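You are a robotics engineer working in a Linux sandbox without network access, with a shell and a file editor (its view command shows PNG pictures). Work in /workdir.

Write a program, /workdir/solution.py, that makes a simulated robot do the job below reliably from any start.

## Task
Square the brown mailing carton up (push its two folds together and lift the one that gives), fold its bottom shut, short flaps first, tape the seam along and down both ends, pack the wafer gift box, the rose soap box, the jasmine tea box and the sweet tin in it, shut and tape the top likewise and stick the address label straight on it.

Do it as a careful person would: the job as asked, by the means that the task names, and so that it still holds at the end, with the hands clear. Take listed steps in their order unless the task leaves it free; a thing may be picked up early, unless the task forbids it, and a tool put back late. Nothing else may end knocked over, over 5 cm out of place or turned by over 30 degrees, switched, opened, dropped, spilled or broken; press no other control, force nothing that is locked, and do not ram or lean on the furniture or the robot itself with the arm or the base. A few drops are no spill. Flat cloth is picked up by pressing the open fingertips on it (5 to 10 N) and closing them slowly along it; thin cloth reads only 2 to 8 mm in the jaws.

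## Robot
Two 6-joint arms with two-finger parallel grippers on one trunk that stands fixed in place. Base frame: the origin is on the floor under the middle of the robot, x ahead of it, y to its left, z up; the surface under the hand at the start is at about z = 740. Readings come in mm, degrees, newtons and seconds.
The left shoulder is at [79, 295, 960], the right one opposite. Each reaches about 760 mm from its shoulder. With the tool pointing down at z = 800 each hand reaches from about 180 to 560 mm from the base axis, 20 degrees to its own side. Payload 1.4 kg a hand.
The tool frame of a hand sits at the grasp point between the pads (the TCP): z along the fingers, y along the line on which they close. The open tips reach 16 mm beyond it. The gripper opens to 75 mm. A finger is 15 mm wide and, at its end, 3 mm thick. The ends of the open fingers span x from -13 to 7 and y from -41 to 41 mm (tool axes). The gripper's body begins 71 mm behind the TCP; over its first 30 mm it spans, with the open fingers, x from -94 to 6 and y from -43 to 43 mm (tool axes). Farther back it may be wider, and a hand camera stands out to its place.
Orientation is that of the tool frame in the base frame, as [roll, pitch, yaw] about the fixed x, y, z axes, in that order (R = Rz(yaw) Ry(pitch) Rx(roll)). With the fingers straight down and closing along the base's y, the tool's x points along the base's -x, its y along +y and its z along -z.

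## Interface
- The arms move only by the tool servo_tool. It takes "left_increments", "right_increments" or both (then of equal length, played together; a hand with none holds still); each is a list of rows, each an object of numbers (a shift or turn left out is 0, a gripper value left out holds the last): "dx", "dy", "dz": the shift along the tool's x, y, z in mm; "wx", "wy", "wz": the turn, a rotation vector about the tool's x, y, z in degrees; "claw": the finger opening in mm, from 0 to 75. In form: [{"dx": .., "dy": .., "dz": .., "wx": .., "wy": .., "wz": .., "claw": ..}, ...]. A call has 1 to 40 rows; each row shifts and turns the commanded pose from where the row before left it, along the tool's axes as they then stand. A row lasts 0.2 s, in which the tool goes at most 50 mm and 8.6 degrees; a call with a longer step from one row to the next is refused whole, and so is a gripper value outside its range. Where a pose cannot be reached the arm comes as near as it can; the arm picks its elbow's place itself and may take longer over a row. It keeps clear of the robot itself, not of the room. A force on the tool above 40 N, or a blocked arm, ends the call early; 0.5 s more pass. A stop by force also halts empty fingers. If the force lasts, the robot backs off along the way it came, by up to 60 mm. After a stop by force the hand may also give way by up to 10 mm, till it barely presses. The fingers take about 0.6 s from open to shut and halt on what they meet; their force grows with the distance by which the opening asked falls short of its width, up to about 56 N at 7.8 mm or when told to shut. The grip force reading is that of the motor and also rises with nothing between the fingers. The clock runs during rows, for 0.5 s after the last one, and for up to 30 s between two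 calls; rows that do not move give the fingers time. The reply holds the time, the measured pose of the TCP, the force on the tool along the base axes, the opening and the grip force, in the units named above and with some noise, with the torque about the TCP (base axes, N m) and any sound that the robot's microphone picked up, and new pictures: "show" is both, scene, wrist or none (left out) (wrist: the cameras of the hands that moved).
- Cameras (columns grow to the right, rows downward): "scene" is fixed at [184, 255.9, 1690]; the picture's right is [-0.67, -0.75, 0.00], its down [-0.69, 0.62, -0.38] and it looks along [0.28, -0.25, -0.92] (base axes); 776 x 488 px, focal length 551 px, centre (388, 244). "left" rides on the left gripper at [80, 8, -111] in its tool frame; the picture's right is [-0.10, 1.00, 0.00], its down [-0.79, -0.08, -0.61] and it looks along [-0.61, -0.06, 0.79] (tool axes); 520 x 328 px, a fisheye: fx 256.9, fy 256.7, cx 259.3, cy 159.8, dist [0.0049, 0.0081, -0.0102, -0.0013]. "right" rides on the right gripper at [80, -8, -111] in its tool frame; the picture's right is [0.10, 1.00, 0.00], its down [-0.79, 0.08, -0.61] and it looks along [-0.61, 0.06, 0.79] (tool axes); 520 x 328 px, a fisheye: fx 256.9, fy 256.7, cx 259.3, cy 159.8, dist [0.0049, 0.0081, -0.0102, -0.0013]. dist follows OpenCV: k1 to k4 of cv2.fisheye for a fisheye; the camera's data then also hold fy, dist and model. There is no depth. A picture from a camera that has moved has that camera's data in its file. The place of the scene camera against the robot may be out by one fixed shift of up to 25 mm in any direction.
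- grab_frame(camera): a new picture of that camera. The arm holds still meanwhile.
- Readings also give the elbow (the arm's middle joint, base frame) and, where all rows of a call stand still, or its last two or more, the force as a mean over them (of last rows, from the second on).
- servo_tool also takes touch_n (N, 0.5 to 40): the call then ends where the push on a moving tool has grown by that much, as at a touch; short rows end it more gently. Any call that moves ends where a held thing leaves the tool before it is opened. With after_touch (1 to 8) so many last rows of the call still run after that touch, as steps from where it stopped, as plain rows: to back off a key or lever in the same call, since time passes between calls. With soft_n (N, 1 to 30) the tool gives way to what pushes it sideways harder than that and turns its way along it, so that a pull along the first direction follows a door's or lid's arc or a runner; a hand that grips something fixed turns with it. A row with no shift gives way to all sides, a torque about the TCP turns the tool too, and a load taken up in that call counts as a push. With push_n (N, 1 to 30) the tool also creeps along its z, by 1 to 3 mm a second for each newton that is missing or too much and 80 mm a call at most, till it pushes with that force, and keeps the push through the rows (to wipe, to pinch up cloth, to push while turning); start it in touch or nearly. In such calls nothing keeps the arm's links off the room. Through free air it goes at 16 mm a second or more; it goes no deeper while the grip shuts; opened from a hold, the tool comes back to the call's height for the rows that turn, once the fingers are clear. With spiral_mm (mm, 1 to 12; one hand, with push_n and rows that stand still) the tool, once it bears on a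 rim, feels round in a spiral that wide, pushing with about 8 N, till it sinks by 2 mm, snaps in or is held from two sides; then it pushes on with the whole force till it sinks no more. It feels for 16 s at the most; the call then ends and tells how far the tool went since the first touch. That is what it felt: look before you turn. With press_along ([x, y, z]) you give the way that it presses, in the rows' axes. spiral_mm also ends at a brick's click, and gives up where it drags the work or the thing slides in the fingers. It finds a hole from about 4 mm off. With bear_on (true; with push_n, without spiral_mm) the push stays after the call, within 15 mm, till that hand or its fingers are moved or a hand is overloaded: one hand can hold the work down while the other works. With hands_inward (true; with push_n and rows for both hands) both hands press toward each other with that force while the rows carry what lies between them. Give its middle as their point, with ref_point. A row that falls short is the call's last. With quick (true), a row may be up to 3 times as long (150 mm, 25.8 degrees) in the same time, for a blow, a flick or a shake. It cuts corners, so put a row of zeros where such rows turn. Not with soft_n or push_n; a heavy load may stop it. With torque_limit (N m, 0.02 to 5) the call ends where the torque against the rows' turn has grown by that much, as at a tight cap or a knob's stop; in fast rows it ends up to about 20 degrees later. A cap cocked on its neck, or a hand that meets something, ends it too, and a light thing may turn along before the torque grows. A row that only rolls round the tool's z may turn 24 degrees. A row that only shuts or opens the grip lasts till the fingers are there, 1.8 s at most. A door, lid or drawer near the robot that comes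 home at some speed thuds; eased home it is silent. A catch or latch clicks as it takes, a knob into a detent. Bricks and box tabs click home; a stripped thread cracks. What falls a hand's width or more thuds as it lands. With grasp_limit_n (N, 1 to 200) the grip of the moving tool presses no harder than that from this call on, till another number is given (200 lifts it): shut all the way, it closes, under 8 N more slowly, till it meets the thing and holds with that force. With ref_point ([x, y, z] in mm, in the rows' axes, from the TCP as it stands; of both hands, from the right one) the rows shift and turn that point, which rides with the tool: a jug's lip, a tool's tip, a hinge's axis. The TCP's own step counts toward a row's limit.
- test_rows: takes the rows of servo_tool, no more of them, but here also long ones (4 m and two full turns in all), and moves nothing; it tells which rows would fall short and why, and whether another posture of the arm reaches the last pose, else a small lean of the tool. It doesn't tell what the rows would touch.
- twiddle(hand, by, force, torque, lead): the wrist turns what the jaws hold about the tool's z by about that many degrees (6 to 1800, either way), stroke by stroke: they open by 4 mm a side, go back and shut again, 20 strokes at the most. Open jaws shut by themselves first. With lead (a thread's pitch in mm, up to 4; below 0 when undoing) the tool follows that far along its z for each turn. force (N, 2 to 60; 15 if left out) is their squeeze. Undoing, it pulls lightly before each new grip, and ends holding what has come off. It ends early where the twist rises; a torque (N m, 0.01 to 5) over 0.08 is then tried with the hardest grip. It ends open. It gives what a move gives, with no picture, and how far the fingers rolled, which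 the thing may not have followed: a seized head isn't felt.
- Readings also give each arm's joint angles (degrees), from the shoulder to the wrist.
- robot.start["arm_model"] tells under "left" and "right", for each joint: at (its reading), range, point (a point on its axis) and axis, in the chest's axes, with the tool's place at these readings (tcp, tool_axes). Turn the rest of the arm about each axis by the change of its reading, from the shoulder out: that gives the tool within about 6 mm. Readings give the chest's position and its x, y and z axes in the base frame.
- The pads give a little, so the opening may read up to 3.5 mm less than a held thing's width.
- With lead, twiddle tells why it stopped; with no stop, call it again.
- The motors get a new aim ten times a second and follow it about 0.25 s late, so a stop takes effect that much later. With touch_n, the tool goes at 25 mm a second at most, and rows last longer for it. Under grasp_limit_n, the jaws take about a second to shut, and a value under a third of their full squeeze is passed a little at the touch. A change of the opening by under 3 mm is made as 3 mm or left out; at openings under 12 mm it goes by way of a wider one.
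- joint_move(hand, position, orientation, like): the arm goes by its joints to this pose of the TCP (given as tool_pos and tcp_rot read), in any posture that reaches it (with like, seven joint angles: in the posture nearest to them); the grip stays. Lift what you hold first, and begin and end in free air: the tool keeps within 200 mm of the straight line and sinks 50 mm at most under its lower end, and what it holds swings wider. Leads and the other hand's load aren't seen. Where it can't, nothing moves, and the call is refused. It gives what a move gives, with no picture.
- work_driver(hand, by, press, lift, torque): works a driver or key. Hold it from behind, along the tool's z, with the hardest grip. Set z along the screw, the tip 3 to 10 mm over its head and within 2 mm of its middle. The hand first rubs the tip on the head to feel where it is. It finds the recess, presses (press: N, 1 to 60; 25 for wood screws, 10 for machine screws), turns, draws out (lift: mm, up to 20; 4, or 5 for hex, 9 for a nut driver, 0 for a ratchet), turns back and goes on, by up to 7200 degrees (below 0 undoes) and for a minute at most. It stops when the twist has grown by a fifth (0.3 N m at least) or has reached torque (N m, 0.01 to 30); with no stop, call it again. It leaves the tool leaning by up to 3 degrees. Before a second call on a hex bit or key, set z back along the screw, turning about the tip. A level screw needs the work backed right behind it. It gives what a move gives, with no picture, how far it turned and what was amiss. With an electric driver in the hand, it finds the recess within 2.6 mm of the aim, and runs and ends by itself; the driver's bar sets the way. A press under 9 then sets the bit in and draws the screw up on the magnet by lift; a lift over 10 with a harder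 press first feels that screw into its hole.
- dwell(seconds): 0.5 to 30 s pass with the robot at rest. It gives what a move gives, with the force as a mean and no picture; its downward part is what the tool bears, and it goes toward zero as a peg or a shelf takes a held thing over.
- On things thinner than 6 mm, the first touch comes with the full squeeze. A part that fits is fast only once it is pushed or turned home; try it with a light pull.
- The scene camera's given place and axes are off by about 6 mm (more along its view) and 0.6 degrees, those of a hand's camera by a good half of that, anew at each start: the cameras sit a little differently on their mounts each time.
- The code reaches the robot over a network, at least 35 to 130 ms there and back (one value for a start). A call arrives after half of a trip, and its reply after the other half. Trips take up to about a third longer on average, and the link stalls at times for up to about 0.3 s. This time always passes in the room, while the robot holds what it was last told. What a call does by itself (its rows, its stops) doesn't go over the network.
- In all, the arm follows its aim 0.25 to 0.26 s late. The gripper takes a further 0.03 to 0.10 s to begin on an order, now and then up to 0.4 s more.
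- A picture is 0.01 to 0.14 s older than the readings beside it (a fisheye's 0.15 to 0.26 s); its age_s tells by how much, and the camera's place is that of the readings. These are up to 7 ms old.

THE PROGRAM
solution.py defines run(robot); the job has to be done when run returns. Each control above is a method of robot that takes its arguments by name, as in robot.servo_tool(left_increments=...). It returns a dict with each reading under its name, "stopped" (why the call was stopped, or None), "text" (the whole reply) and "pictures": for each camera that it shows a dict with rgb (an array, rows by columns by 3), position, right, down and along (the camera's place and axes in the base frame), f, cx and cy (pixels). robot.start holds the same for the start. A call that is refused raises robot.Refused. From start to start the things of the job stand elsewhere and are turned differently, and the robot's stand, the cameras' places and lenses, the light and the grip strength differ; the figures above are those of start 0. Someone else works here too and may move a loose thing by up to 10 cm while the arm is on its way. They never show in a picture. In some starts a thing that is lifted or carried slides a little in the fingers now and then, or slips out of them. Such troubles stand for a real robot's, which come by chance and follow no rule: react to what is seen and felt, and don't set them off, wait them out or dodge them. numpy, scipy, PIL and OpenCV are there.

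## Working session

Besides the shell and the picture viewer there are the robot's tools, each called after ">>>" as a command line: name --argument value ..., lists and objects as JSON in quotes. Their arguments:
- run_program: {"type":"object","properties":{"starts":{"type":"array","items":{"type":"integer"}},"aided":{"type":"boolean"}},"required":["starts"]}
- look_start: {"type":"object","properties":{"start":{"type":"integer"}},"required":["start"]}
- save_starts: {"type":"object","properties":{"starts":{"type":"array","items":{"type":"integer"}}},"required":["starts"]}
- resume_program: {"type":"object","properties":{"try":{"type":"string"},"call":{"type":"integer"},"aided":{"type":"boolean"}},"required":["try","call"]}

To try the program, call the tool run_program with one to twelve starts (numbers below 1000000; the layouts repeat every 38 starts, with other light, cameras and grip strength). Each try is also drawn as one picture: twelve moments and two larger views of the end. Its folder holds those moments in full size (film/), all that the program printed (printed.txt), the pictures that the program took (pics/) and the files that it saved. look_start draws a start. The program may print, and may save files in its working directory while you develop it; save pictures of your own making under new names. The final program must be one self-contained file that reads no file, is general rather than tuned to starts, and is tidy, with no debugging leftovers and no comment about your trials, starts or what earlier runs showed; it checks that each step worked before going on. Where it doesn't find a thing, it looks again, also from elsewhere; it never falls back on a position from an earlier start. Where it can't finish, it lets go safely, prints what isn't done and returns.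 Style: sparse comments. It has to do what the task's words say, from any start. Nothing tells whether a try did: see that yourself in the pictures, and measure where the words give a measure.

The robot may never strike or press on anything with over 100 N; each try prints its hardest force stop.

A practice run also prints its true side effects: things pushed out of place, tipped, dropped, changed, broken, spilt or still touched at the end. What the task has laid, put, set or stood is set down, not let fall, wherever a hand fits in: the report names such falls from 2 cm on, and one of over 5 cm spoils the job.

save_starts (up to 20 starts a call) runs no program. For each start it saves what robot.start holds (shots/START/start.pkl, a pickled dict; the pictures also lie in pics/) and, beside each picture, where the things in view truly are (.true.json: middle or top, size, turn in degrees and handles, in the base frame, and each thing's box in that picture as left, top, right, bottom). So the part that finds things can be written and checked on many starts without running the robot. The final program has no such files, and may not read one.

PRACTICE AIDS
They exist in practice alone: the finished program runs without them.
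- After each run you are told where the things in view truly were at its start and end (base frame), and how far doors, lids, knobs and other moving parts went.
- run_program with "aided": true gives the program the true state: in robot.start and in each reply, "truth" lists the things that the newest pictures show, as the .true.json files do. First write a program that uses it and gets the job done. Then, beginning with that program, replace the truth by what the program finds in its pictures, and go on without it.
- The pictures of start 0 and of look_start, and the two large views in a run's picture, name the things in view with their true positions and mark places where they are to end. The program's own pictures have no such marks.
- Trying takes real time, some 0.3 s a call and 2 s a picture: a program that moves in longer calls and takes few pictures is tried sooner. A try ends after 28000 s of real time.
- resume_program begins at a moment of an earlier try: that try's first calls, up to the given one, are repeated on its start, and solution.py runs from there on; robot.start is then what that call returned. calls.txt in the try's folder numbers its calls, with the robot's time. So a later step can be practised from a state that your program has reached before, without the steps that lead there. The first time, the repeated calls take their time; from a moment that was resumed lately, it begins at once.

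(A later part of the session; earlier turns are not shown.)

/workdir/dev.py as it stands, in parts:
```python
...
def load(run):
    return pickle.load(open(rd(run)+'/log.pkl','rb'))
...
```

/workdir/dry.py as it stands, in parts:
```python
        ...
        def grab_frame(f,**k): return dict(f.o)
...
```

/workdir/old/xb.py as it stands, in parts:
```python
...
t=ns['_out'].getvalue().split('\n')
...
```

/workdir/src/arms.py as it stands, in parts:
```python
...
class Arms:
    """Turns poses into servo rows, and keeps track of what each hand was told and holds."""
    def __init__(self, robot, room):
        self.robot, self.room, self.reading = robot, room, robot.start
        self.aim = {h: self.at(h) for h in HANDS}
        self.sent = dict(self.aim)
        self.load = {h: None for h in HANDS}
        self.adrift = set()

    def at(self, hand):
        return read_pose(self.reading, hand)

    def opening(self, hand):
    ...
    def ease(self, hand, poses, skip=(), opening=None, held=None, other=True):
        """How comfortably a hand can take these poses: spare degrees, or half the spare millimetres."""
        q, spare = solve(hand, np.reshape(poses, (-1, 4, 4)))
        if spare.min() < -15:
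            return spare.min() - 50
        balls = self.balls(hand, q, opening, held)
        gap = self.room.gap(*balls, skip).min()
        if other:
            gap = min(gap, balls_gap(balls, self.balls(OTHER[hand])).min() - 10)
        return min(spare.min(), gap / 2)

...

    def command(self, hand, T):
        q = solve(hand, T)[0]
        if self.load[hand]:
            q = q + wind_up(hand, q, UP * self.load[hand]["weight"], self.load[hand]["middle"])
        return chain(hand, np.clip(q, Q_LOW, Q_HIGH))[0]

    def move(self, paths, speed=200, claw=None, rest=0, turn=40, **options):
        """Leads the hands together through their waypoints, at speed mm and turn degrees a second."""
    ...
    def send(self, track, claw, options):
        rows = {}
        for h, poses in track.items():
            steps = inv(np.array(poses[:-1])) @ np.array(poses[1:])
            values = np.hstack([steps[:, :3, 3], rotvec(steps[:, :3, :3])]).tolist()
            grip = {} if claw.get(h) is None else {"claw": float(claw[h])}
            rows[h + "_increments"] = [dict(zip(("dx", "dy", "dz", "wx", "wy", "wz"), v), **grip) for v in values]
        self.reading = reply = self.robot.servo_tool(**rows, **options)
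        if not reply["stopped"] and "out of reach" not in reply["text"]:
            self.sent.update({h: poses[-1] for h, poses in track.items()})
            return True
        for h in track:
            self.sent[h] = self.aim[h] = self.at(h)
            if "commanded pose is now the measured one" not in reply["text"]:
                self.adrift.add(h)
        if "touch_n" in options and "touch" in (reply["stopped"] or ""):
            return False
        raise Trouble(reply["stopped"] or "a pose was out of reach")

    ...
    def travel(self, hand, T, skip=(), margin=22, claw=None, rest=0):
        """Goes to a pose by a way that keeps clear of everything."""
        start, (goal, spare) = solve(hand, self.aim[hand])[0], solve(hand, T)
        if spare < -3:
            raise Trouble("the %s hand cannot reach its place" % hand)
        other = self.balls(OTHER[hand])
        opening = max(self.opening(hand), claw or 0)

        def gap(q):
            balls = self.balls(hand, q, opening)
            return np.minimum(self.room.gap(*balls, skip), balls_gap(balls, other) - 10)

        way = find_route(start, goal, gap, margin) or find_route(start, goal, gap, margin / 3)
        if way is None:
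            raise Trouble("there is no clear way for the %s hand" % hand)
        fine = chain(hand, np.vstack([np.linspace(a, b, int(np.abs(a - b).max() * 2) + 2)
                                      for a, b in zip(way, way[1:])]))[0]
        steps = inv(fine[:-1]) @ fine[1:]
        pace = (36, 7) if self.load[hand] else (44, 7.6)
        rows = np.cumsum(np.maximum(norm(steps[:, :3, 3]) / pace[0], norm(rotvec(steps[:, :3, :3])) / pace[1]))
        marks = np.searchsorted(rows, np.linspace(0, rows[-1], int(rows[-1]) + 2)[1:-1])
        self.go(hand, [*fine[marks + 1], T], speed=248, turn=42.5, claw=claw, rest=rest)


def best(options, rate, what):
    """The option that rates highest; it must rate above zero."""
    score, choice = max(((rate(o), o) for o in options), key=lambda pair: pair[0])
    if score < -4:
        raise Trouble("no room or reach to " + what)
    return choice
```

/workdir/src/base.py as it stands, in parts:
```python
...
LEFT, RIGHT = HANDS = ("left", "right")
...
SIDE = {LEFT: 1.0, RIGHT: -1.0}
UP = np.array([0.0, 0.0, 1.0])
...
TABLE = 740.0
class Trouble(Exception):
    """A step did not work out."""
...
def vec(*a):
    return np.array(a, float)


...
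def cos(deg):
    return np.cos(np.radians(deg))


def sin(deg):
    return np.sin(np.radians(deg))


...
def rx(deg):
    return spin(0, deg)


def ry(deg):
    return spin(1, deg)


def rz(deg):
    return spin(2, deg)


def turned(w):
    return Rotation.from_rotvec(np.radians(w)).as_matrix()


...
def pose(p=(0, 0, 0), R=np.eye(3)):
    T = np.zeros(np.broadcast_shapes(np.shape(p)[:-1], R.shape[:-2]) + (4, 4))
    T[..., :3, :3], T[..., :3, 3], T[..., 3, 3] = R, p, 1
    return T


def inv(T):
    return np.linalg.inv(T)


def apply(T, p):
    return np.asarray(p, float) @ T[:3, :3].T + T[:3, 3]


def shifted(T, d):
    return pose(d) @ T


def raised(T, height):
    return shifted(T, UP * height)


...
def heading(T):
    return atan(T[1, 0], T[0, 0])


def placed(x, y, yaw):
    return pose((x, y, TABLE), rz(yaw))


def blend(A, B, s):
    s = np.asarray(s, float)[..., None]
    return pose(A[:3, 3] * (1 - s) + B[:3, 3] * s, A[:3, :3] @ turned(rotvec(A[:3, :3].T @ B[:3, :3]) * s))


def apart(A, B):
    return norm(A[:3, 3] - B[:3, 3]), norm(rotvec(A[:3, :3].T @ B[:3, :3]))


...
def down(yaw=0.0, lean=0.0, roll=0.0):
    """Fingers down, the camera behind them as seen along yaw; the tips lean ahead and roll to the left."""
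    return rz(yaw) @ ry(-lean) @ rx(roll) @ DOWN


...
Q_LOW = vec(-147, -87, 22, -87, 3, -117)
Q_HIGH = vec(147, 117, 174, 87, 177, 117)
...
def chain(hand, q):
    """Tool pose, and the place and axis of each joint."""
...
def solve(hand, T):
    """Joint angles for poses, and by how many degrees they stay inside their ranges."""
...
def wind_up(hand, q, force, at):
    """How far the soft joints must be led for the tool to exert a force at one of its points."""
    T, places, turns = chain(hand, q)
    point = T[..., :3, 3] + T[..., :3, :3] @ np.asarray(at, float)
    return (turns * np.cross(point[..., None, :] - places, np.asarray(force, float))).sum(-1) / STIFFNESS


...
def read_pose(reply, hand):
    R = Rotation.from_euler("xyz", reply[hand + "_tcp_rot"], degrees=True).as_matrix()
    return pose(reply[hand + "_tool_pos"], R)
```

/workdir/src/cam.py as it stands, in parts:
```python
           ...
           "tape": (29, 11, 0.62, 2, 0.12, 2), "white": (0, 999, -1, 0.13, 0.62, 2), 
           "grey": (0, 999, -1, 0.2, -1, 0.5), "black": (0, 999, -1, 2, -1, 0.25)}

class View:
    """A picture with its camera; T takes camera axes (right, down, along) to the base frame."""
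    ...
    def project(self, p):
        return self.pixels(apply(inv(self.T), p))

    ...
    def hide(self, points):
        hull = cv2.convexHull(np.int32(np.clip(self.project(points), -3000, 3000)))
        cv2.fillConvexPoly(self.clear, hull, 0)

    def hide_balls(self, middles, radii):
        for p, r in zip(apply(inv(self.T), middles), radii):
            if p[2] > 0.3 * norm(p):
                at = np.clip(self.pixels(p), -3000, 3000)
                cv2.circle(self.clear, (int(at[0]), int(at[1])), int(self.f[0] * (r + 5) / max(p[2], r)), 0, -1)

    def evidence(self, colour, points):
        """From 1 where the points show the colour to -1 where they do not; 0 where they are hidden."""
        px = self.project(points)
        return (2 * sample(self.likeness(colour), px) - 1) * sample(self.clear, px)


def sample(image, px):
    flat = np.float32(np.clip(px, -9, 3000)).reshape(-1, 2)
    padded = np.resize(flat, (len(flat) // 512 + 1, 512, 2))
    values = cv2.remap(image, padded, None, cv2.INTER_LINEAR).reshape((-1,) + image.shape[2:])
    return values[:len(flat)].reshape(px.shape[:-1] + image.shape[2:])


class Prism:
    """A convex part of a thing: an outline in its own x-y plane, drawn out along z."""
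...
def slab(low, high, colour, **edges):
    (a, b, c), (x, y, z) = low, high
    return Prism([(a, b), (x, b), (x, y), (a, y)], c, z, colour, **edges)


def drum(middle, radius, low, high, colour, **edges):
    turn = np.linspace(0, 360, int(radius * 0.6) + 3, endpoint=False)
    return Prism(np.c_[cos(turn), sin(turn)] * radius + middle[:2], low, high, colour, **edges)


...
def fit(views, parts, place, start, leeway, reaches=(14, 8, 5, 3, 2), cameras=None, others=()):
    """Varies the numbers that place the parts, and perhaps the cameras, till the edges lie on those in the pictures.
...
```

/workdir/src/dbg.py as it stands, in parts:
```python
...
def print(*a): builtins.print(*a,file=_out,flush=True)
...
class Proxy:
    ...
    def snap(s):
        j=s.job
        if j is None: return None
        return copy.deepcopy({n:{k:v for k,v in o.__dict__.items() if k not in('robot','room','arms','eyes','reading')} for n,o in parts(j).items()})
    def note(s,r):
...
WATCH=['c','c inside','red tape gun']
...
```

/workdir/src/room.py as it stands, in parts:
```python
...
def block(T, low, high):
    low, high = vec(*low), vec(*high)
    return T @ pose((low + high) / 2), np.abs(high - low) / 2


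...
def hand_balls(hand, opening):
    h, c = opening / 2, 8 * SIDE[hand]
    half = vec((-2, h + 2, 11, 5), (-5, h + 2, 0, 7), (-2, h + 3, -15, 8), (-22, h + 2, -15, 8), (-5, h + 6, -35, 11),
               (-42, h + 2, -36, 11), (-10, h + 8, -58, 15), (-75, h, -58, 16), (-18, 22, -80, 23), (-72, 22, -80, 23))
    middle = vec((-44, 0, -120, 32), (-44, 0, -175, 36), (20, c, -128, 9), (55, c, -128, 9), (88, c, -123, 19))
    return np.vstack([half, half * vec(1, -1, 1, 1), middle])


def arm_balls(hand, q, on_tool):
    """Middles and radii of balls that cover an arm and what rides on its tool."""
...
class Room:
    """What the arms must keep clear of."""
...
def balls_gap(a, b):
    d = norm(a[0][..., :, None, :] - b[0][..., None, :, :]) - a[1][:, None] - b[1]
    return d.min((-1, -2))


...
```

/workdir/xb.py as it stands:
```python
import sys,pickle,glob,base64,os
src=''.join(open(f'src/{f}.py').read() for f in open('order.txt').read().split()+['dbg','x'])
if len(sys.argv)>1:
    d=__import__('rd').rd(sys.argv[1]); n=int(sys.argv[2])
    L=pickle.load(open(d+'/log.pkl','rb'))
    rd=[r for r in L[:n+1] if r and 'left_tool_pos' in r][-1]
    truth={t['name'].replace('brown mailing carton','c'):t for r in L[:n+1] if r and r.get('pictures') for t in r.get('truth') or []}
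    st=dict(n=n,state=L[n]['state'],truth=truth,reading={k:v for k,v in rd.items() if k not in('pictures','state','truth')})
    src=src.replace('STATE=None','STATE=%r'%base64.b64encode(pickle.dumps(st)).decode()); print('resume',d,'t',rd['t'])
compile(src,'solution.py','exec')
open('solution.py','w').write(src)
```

View /workdir/v/a.png

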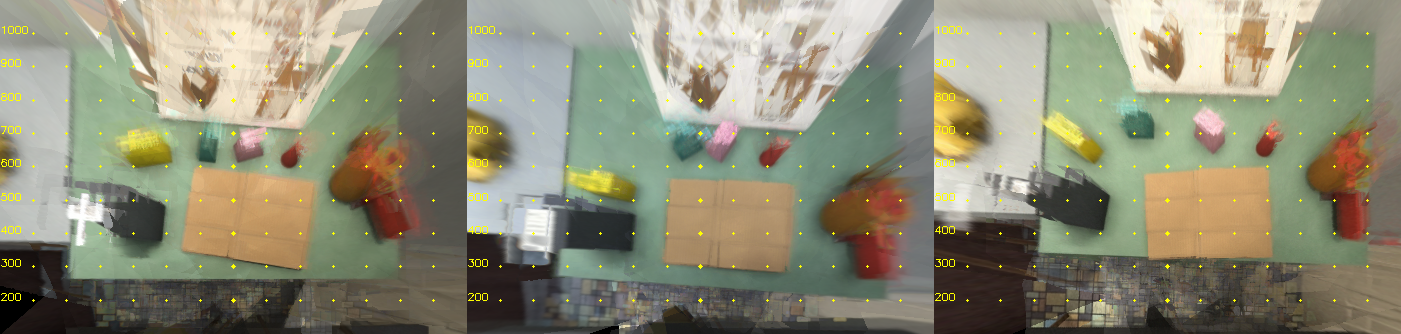

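```bash
cd /workdir
cat > src/shapes.py <<'E'


# ---------------------------------------------------------------- the things
# A carton's frame lies on the table under its middle: x away from the robot, y to the left along the seam.

HALF_W, HALF_L, WALL, FLAP, BOARD = 75.0, 105.0, 101.0, 76.5, 3.8
OUT_W, OUT_L = HALF_W + BOARD, HALF_L + BOARD
HALF_TUBE = WALL / 2 + FLAP
RIM = {"bottom": FLAP + WALL, "top": BOARD / 2 + WALL}
ROLLER, ROLL, HANDLE = vec(141, -51, 30), vec(36.5, 7.3, 30), vec(-52, -21, 30)
GOODS = {"wafer gift box": (110, 50, 34, "yellow"), "rose soap box": (80, 52, 30, "pink"),
         "jasmine tea box": (75, 50, 38, "teal"), "sweet tin": (52, 52, 35, "red")}
TOP_ONLY = dict(rings=(1,), uprights=False)


class Shape:
    """A thing's parts, and how its angles arrange them in its frame."""

    def __init__(self, parts, arrange=None, angles=(), leeway=(), yaws=(-90, 90)):
        self.parts, self.angles, self.leeway, self.yaws = parts, vec(*angles), leeway, yaws
        self.arrange = arrange or (lambda angles: pose(np.zeros((len(parts), 3))))
        corners = [apply(T, part.corners) for part, T in zip(parts, self.arrange(self.angles))]
        self.outline = cv2.convexHull(np.float32(np.vstack(corners)[:, :2]))[:, 0]
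        rng = np.random.default_rng(0)
        count = 40 // len(parts) + 1
        self.probes = [(part.colour, 0.9 * rng.dirichlet(np.full(len(c), 1.5 / len(c)), count) @ c + 0.1 * c.mean(0))
                       for part, c in zip(parts, corners)]
        ways = rz(np.arange(0, 360, 15))[:, :, 0]
        reach = [next(r for r in range(0, 400, 4) if cv2.pointPolygonTest(
            self.outline, tuple(map(float, self.outline.mean(0) + r * way[:2])), True) < -12) for way in ways]
        self.probes.append(("table", vec(*self.outline.mean(0), 0) + ways * np.c_[reach]))

    def blocks(self, T):
        return [block(T @ P, part.corners.min(0), part.corners.max(0))
                for part, P in zip(self.parts, self.arrange(self.angles))]


def carton_panels(shear, upper, lower):
    """Poses of the walls (far, left, near, right) and their flaps, about the middle of the upright tube."""
    poses = []
    for i in range(4):
        middle = vec(0, HALF_L, 0) if i % 2 else HALF_W * vec(cos(shear), sin(shear), 0)
        wall = pose(middle * (1 if i < 2 else -1), rz(90 * i + shear * (i % 2))) @ pose((BOARD / 2, 0, 0))
        hinge = UP * (WALL / 2 - BOARD * (i % 2))
        poses += [wall, wall @ pose(hinge, ry(-upper[i])), wall @ pose(-hinge, rx(180) @ ry(-lower))]
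    return np.array(poses)


def carton_shape(end, flaps=(0, 0, 0, 0), leeway=(0.01,) * 5, shear=0):
    """The carton with its bottom or its top end up, or lying with its open end toward the robot."""
    parts = []
    for half, short in [(HALF_L, 0), (HALF_W, BOARD)] * 2:
        parts += [slab((-BOARD / 2, -half, short - WALL / 2), (BOARD / 2, half, WALL / 2 - short), "card")]
        parts += [slab((-BOARD / 2, 2 - half, 0), (BOARD / 2, half - 2, FLAP - short / 3), "card")] * 2

    def arrange(a):
        if end in RIM:
            return raised(carton_panels(a[0], a[1:], 90 * (end == "top")), RIM[end] - WALL / 2)
        body = pose((0, HALF_W * sin(a[0]), BOARD + HALF_W * cos(a[0])), ry(-90))
        return body @ carton_panels(a[0], a[1:], 90 * (end == "tipped"))

    return Shape(parts, arrange, (shear, *flaps), leeway)


def good_shape(x, y, z, colour):
    if x == y:
        return Shape([drum((0, 0), x / 2, 0, z, colour)], yaws=(0, 1))
    return Shape([slab((-x / 2, -y / 2, 0), (x / 2, y / 2, z), colour)])


SHAPES = {
    "flat carton": Shape([slab((-127, -255, 9), (127, -45, 12.9), "card", **TOP_ONLY),
                          slab((-122, -150, 0), (122, 0, BOARD), "card", **TOP_ONLY),
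                          slab((-127, -105, 0), (127, 105, 4.5), "card", **TOP_ONLY)],
                         lambda a: np.array([pose(), pose((0, 105, 3.5), rx(-2)), pose()]), yaws=(-75, 75)),
    "gun": Shape([slab((-152, -32, 16), (-23, -10, 44), "red"), drum(ROLL, 54, 6.5, 54.5, "tape"),
                  drum(ROLL, 36, 56, 58, "red", **TOP_ONLY), drum(ROLLER, 11.5, 0, 57, "black")], yaws=(-180, 180)),
    "feeder": Shape([slab((-51, -59, 0), (58, 59, 74.3), "grey"),
                     slab((-83.5, -38.5, 75), (31.5, 38.5, 76), "white", **TOP_ONLY)], yaws=(-75, 75)),
    "leaflet": Shape([slab((0, -210, 0), (4, 210, 297), "paper")],
                     lambda a: pose((0, 0, 0), ry(a)), (27,), (2,), yaws=(-75, 75)),
    **{name: good_shape(*size) for name, size in GOODS.items()}}


def finger_shape():
    """Straight stretches of the open fingers' outline as the hand's own camera sees it."""
    plates = [Prism(outline, -0.1, 0, "black", uprights=False, only=(0,)) for outline in (
        [(-35.5, 0), (-54.6, -30), (0, -30)], [(64.9, -42), (52.3, -12), (38, -42)], [(48.6, -2), (45.8, 14), (38, -2)])]
    poses = np.array([pose((0, 41.5, 0), rx(90))] + [pose((0, 0, 0), rz(90) @ rx(90))] * 2)
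    return plates * 2, np.vstack([poses, np.diag([1, -1, 1, 1]) @ poses])
E
cat > src/eyes.py <<'E'


# ---------------------------------------------------------------- seeing

class Eyes:
    """Finds the things in the pictures, and learns from them how the cameras and the arms are truly set."""

    def __init__(self, robot, arms):
        self.robot, self.arms = robot, arms
        self.gain = dict.fromkeys(("scene", *HANDS), np.ones(3))
        self.askew = dict.fromkeys(("scene", *HANDS), pose())
        self.places, self.shapes = {}, dict(SHAPES)

    def view(self, camera, reading=None):
        reading = reading or self.arms.reading
        if camera not in reading["pictures"]:
            reading["pictures"][camera] = self.robot.grab_frame(camera=camera)["pictures"][camera]
        view = View(reading["pictures"][camera], self.gain[camera])
        view.camera = camera
        if camera in HANDS:
            view.motors = solve(camera, read_pose(reading, camera))[0]
            view.given = inv(read_pose(reading, camera)) @ view.given
        view.T = self.camera_pose(view)
        view.hide(list(product((-40, 70, 180), (-395, 0, 395), (893,))))
        for hand in HANDS:
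            T, half = self.arms.at(hand, reading), reading[hand + "_opening"] / 2
            if hand != camera:
                view.hide_balls(*self.arms.balls(hand, solve(hand, T)[0], 2 * half))
                continue
            finger = [*product((-16, 5), (half, half + 8), (17,)), *product((-90, 0), (half, half + 30), (-45, -72))]
            for corners in (finger, finger * vec(1, -1, 1), list(product((-94, 0), (-47, 0, 47), (-63, -150)))):
                view.hide(apply(T, corners))
            if self.arms.load[hand]:
                balls = self.arms.load[hand]["balls"]
                view.hide_balls(apply(T, balls[:, :3]), balls[:, 3])
        return view

    def camera_pose(self, view):
        holder = self.arms.truly(view.camera, view.motors) if view.camera in HANDS else pose()
        return holder @ view.given @ self.askew[view.camera]

    def others(self, name):
        return [(part, T @ P) for other, T in self.places.items() if other != name for shape in [self.shapes[other]]
                for part, P in zip(shape.parts, shape.arrange(shape.angles))]

    def refine(self, name, views, guess, reaches=(14, 8, 5, 3, 2)):
        shape = self.shapes[name]

        def frame(x):
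            return guess @ pose((x[0], x[1], 0), rz(x[2]))

        x, count, share = fit(views, shape.parts, lambda x: frame(x) @ shape.arrange(x[3:]), (0, 0, 0, *shape.angles),
                              (30, 30, np.ptp(shape.yaws) / 8, *shape.leeway), reaches, others=self.others(name))
        return dict(T=frame(x), angles=x[3:], count=count, share=share * min(count / 24, 1))

    def candidates(self, name, views, near, spread):
        """The poses at which the thing's colours fit the pictures best."""
        shape = self.shapes[name]
        step = max(7, np.ptp(shape.outline, axis=0).min() / 12)
        grid = np.mgrid[-spread:spread:step, -spread:spread:step, 0:1].reshape(3, -1).T + near[:3, 3]
        grid = grid[(grid[:, 0] > 100) & (grid[:, 0] < 1000)]
        yaws = np.arange(*shape.yaws, 12) + heading(near) * (name == "carton")
        poses = pose(grid[:, None], rz(yaws)).reshape(-1, 4, 4)
        for thinning, keep in ((8, 3000), (1, 400)):
            score = sum(view.evidence(colour, points[::thinning] @ poses[:, :3, :3].transpose(0, 2, 1)
                                      + poses[:, None, :3, 3]).sum(1) for view in views for colour, points in shape.probes)
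            poses = poses[np.argsort(-score)[:keep]]
        picked = []
        for T in poses:
            if len(picked) < 5 and all(np.any(np.greater(apart(T, P), (3 * step, 30))) for P in picked):
                picked.append(T)
        return picked

    def locate(self, name, views, guess=None):
        """Tries the guess first, then its surroundings; with no guess, the whole table."""
        tries = [] if guess is None else [self.refine(name, views, guess)]
        if not tries or tries[0]["share"] < 0.62:
            near, spread = (placed(550, 0, 0), 720) if guess is None else (guess, 140)
            tries += [self.refine(name, views, T) for T in self.candidates(name, views, near, spread)]
        found = max(tries, key=lambda t: t["share"] ** 2 * t["count"])
        if found["share"] < 0.42:
            return None
        self.places[name] = found["T"]
        return found

    def learn_mounts(self, readings):
        parts, poses = finger_shape()
        for hand in HANDS:
            views = [View(r["pictures"][hand]) for r in readings]
            given = inv(read_pose(readings[0], hand)) @ views[0].T
            for view in views:
                view.T = given
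            x = fit(views, parts, lambda x: poses, (0, 0, 0), (4, 4, 4), cameras=lambda x: [given @ pose(x)] * len(views))[0]
            self.askew[hand] = pose(x)

    def learn_colours(self, views):
        """Balances each camera so that the flat carton has the same brown in all of them."""
        points = apply(self.places["flat carton"], list(product(range(-100, 101, 20), range(-230, 81, 20), [10])))
        for camera in self.gain:
            seen = np.vstack([sample(v.rgb, v.project(points))[v.evidence("card", points) > 0.3]
                              for v in views if v.camera == camera])
            if len(seen) > 10:
                gain = vec(1, 0.783, 0.55) / np.median(seen / seen.sum(1, keepdims=True), 0)
                self.gain[camera] = np.clip(self.gain[camera] * gain / gain.mean(), 0.85, 1.15)

    def learn_flaws(self, views, reaches):
        """Fits the joints' zero errors, the cameras' errors and the things' places to all the views at once.
        The tool is known to be read well where it stood at the start."""
        names, askew, places = list(self.places), dict(self.askew), dict(self.places)
        flaws = self.arms.flaws
        home = {h: solve(h, read_pose(self.robot.start, h))[0] for h in HANDS}

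        def cameras(x):
            self.askew["scene"] = pose(x[:3], turned(x[3:6]))
            for hand, v in zip(HANDS, x[6:36].reshape(2, 15)):
                self.askew[hand] = pose(askew[hand][:3, 3], turned(v[:3]))
                flaws[hand] = pose((0, 0, 0), turned(v[3:6])), v[9:]
                miss = (self.arms.truly(hand, home[hand]) - chain(hand, home[hand])[0])[:3, 3]
                flaws[hand] = shifted(flaws[hand][0], v[6:9] - miss), v[9:]
            return [self.camera_pose(view) for view in views]

        def place(x):
            for name, v in zip(names, x[36:].reshape(-1, 3)):
                self.places[name] = places[name] @ pose((v[0], v[1], 0), rz(v[2]))
            return np.vstack([self.places[n] @ self.shapes[n].arrange(self.shapes[n].angles) for n in names])

        usual = [0, 0, 0, 0, -0.7, 0, 2, 0, 1, 0, 0.5, 0, 0, 0, 0]
        leeway = [0.5, 0.5, 0.5, 0.5, 1, 0.1, 5, 5, 5, 0.5, 1.3, 1.3, 6, 1.3, 7]
        x, _, share = fit(views, [p for n in names for p in self.shapes[n].parts], place,
                          [0] * 6 + usual * 2 + [0, 0, 0] * len(names),
                          [20] * 3 + [1] * 3 + leeway * 2 + [60, 60, 10] * len(names), reaches, cameras)
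        cameras(x)
        place(x)
        return share

    def table_outline(self, views):
        grid = np.moveaxis(np.mgrid[0:1100:5, -800:800:5, TABLE:TABLE + 1][..., 0], 0, -1)
        votes = sum(view.evidence("table", grid) for view in views)
        patches, _ = ndimage.label(ndimage.binary_opening(votes > 0.5, iterations=3))
        sizes = np.bincount(patches.ravel())
        green = grid[(patches > 0) & (sizes[patches] > 0.1 * sizes[1:].max())]
        covered = apply(self.places["flat carton"], list(product((-110, 110), (-240, 90), [0])))
        return cv2.convexHull(np.float32(np.vstack([green, covered])[:, :2]))[:, 0]
E
python3 - <<'E'
s=open('src/arms.py').read()
s=s.replace('''        self.aim = {h: self.at(h) for h in HANDS}
        self.sent = dict(self.aim)
        self.load = {h: None for h in HANDS}
        self.adrift = set()

    def at(self, hand):
        return read_pose(self.reading, hand)
''','''        self.flaws = dict.fromkeys(HANDS, (pose(), np.zeros(6)))
        self.aim = {h: self.at(h) for h in HANDS}
        self.sent = {h: read_pose(self.reading, h) for h in HANDS}
        self.load = dict.fromkeys(HANDS)

    def zero_errors(self, hand, q):
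        return self.flaws[hand][1] + wind_up(hand, q, -0.9 * UP, (-40, 0, -120))

    def truly(self, hand, motors):
        return self.flaws[hand][0] @ chain(hand, motors + self.zero_errors(hand, motors))[0]

    def motors(self, hand, T):
        """The motor angles that truly give these poses, and the degrees that they have to spare."""
        q, spare = solve(hand, inv(self.flaws[hand][0]) @ T)
        q = q - self.zero_errors(hand, q)
        return q, np.minimum(spare, np.minimum(q - Q_LOW, Q_HIGH - q).min(-1))

    def at(self, hand, reading=None):
        return self.truly(hand, solve(hand, read_pose(reading or self.reading, hand))[0])
''')
s=s.replace('''        q, spare = solve(hand, np.reshape(poses, (-1, 4, 4)))
        if spare.min() < -15:
            return spare.min() - 50
        balls = self.balls(hand, q, opening, held)''','''        poses = np.reshape(poses, (-1, 4, 4))
        spare = self.motors(hand, poses)[1]
        if spare.min() < -15:
            return spare.min() - 50
        balls = self.balls(hand, solve(hand, poses)[0], opening, held)''')
s=s.replace('''    def command(self, hand, T):
        q = solve(hand, T)[0]''','''    def command(self, hand, T):
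        q = self.motors(hand, T)[0]''')
s=s.replace('''            self.sent[h] = self.aim[h] = self.at(h)
            if "commanded pose is now the measured one" not in reply["text"]:
                self.adrift.add(h)
''','''            self.sent[h], self.aim[h] = read_pose(reply, h), self.at(h)
''')
s=s.replace('''        start, (goal, spare) = solve(hand, self.aim[hand])[0], solve(hand, T)
        if spare < -3:''','''        start, goal = solve(hand, self.aim[hand])[0], solve(hand, T)[0]
        if self.motors(hand, T)[1] < -4:''')
open('src/arms.py','w').write(s)
s=open('src/cam.py').read()
s=s.replace('"black": (0, 999, -1, 2, -1, 0.25)}','"black": (0, 999, -1, 2, -1, 0.25), "paper": (30, 999, -1, 0.16, 0.55, 2)}')
open('src/cam.py','w').write(s)
s=open('src/room.py').read()
s=s.replace('''    half = vec((-2, h + 2, 11, 5), (-5, h + 2, 0, 7), (-2, h + 3, -15, 8), (-22, h + 2, -15, 8), (-5, h + 6, -35, 11),
               (-42, h + 2, -36, 11), (-10, h + 8, -58, 15), (-75, h, -58, 16), (-18, 22, -80, 23), (-72, 22, -80, 23))''','''    half = vec((-2, h + 2, 11, 5), (-5, h + 2, 0, 7), (-2, h + 4, -15, 8), (-22, h + 3, -15, 8), (-5, h + 7, -35, 11),
               (-42, h + 5, -36, 11), (-8, h + 9, -56, 15), (-75, h + 6, -58, 16), (-18, 22, -80, 23), (-72, 22, -80, 23))''')
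open('src/room.py','w').write(s)
E
cp src/job.py old/job_v1.py; cp src/truth.py old/truth_v1.py
cat > src/job.py <<'E'


# ---------------------------------------------------------------- the job

PARK = {h: pose((290, 430 * SIDE[h], 960), down(5 * SIDE[h], 0)) for h in HANDS}


class Job:
    def __init__(self, robot):
        self.robot, self.room = robot, Room()
        self.arms = Arms(robot, self.room)
        self.eyes = Eyes(robot, self.arms)
        self.table = self.spot = self.gun_home = None

    def survey(self):
        """Looks over the table from several postures, and learns from that where everything is."""
        arms, eyes = self.arms, self.eyes

        def stance(h, x, y, z, yaw, lean, roll):
            return pose((x, y * SIDE[h], z), down(yaw * SIDE[h], lean, roll * SIDE[h]))

        ahead, inward, outward = (270, 150, 950, -10, 0, 0), (400, 310, 985, -75, 12, 15), (350, 130, 965, 35, 0, -25)
        readings = []
        for left, right in ((ahead, ahead), (inward, outward), (outward, inward)):
            arms.move({LEFT: stance(LEFT, *left), RIGHT: stance(RIGHT, *right)}, claw=75, rest=2, show="wrist")
            readings.append(arms.reading)
        arms.move(PARK, rest=2, show="both")
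        readings.append(arms.reading)
        self.take_stock(readings)

    def take_stock(self, readings):
        arms, eyes = self.arms, self.eyes
        eyes.learn_mounts(readings)

        def views():
            return [eyes.view("scene", readings[-1])] + [eyes.view(h, r) for r in readings for h in HANDS]

        first = next((view for view in views() if eyes.locate("flat carton", [view])), None)
        if first is None:
            raise Trouble("the carton is not to be seen")
        eyes.learn_colours(views())
        eyes.learn_flaws(views(), (32, 24, 16, 10, 6))
        for name in SHAPES:
            eyes.locate(name, views(), eyes.places.get(name))
        print('share', eyes.learn_flaws(views(), (8, 5, 3, 2, 2)))
        arms.aim = {h: arms.at(h) for h in HANDS}
        self.table = eyes.table_outline(views())
E
echo "base cam room arms shapes eyes job" > order.txt
cat > src/x.py <<'E'
def main(j):
    WATCH[:]=[]
    j.take_stock=lambda r:None
    try: j.survey()
    finally: del j.take_stock
E
python3 - <<'E'
s=open('/workdir/src/dbg.py').read()
s=s.replace("('robot','room','arms','eyes','reading')","('robot','room','arms','eyes','reading','shapes','take_stock')")
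open('/workdir/src/dbg.py','w').write(s)
E
python3 xb.py; python3 dry.py 3; python3 -c "
from dev import *
for s in range(0,38,3):
    st=pickle.load(open(f'shots/{s}/start.pkl','rb')); print(s,*[(np.int_(st[h+'_tool_pos']),np.int_(st[h+'_tcp_rot'])) for h in HANDS])
def stance(h, x, y, z, yaw, lean, roll): return pose((x, y * SIDE[h], z), down(yaw * SIDE[h], lean, roll * SIDE[h]))
ahead, inward, outward = (270, 150, 950, -10, 0, 0), (400, 310, 985, -75, 12, 15), (350, 130, 965, 35, 0, -25)
P={LEFT:[stance(LEFT,*a) for a in (ahead,inward,outward)]+[PARK[LEFT]],RIGHT:[stance(RIGHT,*a) for a in (ahead,outward,inward)]+[PARK[RIGHT]]}
for k in range(3):
    B=[]
    for h in HANDS:
        q,sp=solve(h,blend(P[h][k],P[h][k+1],np.linspace(0,1,8))); B.append(arm_balls(h,q,hand_balls(h,75))); print(h,q[0],sp.min(),Room().gap(*B[-1]).min())
    print(balls_gap(*B).min())
"
```

```text
    T bbf=0 btf=0 bw=178 fbf=0 ftf=0 lbf=0 ltf=0 lw=2 c [ 300 -162  742] -137.0 0; c inside [ 270 -129  818] -137.0 ;
=== end at call 4

['#4 dry/survey r t 12.2 [ 291 -430  961] e [1 0 1] F [ 0.1  0.7 -0.2] op 75.0']
0 (array([322, 229, 954]), array([ 179,    0, -180])) (array([322, -90, 954]), array([ 179,    0, -179]))
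3 (array([ 293,  416, 1001]), array([ 179,    0, -179])) (array([ 316, -235,  978]), array([ 179,    0, -180]))
6 (array([ 244,  484, 1014]), array([ 179,    0, -179])) (array([ 275, -439,  997]), array([-179,    0, -180]))
9 (array([267,  51, 979]), array([-179,    0,  179])) (array([ 335, -261,  955]), array([179,   0, 179]))
12 (array([282, 433, 975]), array([ 179,    0, -179])) (array([ 318, -231,  954]), array([179,   0, 180]))
15 (array([310, 245, 954]), array([179,   0, 179])) (array([324, -78, 954]), array([-179,    0, -179]))
18 (array([266, 460, 987]), array([ 179,    0, -179])) (array([ 322, -529,  954]), array([-179,    0,  179]))
21 (array([342, 504, 953]), array([ 179,    0, -179])) (array([ 300, -147, 1000]), array([179,   0, 179]))
24 (array([312, 118, 994]), array([-179,    0,  179])) (array([ 316, -103,  983]), array([ 179,    0, -179]))
27 (array([321,  86, 955]), array([-179,    0,  179])) (array([ 317, -235,  954]), array([179,   0, 179]))
30 (array([267, 453, 980]), array([ 179,    0, -179])) (array([ 306, -130,  988]), array([ 179,    0, -179]))
33 (array([ 268,  453, 1013]), array([179,   0, 180])) (array([ 316, -534,  955]), array([-179,    0,  179]))
36 (array([ 290,  164, 1004]), array([-179,    0, -180])) (array([ 308, -127,  982]), array([179,   0, 179]))
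left [-31.9   6.1 105.   68.9  90.  -21.9] 18.09263802802093 78.62246517198332
right [ 31.9   6.1 105.   68.9  90.   21.9] 18.09263802802093 78.62246517198332
144.03594436084848
left [ -2.    1.3 103.   57.8  96.7  70.4] 26.238004507167304 78.51625127809302
right [ 17.    0.9 111.7  47.2  74.9  54.7] 26.238004507167304 78.51625127809302
309.78086068267334
left [-17.    0.9 111.7  47.2 105.1 -54.7] 15.666224798002332 78.46735546624222
right [  2.    1.3 103.   57.8  83.3 -70.4] 15.666224798002332 78.46735546624222
318.41115933438334
```

```bash
cd /workdir && ls && cat order.txt && wc -l src/*.py old/*.py
```

```text
crop.py
dev.py
dry.py
kin.py
lay.py
mont.py
o.sh
old
order.txt
ov.py
pics
rd.py
runs
shots
show.py
solution.py
src
start0
v
xb.py
base cam room arms shapes eyes job
  145 src/arms.py
  206 src/base.py
  205 src/cam.py
   72 src/dbg.py
  143 src/eyes.py
   47 src/job.py
   96 src/room.py
   90 src/shapes.py
   51 src/truth.py
    5 src/x.py
  276 old/job_v1.py
   51 old/truth_v1.py
   28 old/xb.py
 1415 total
```

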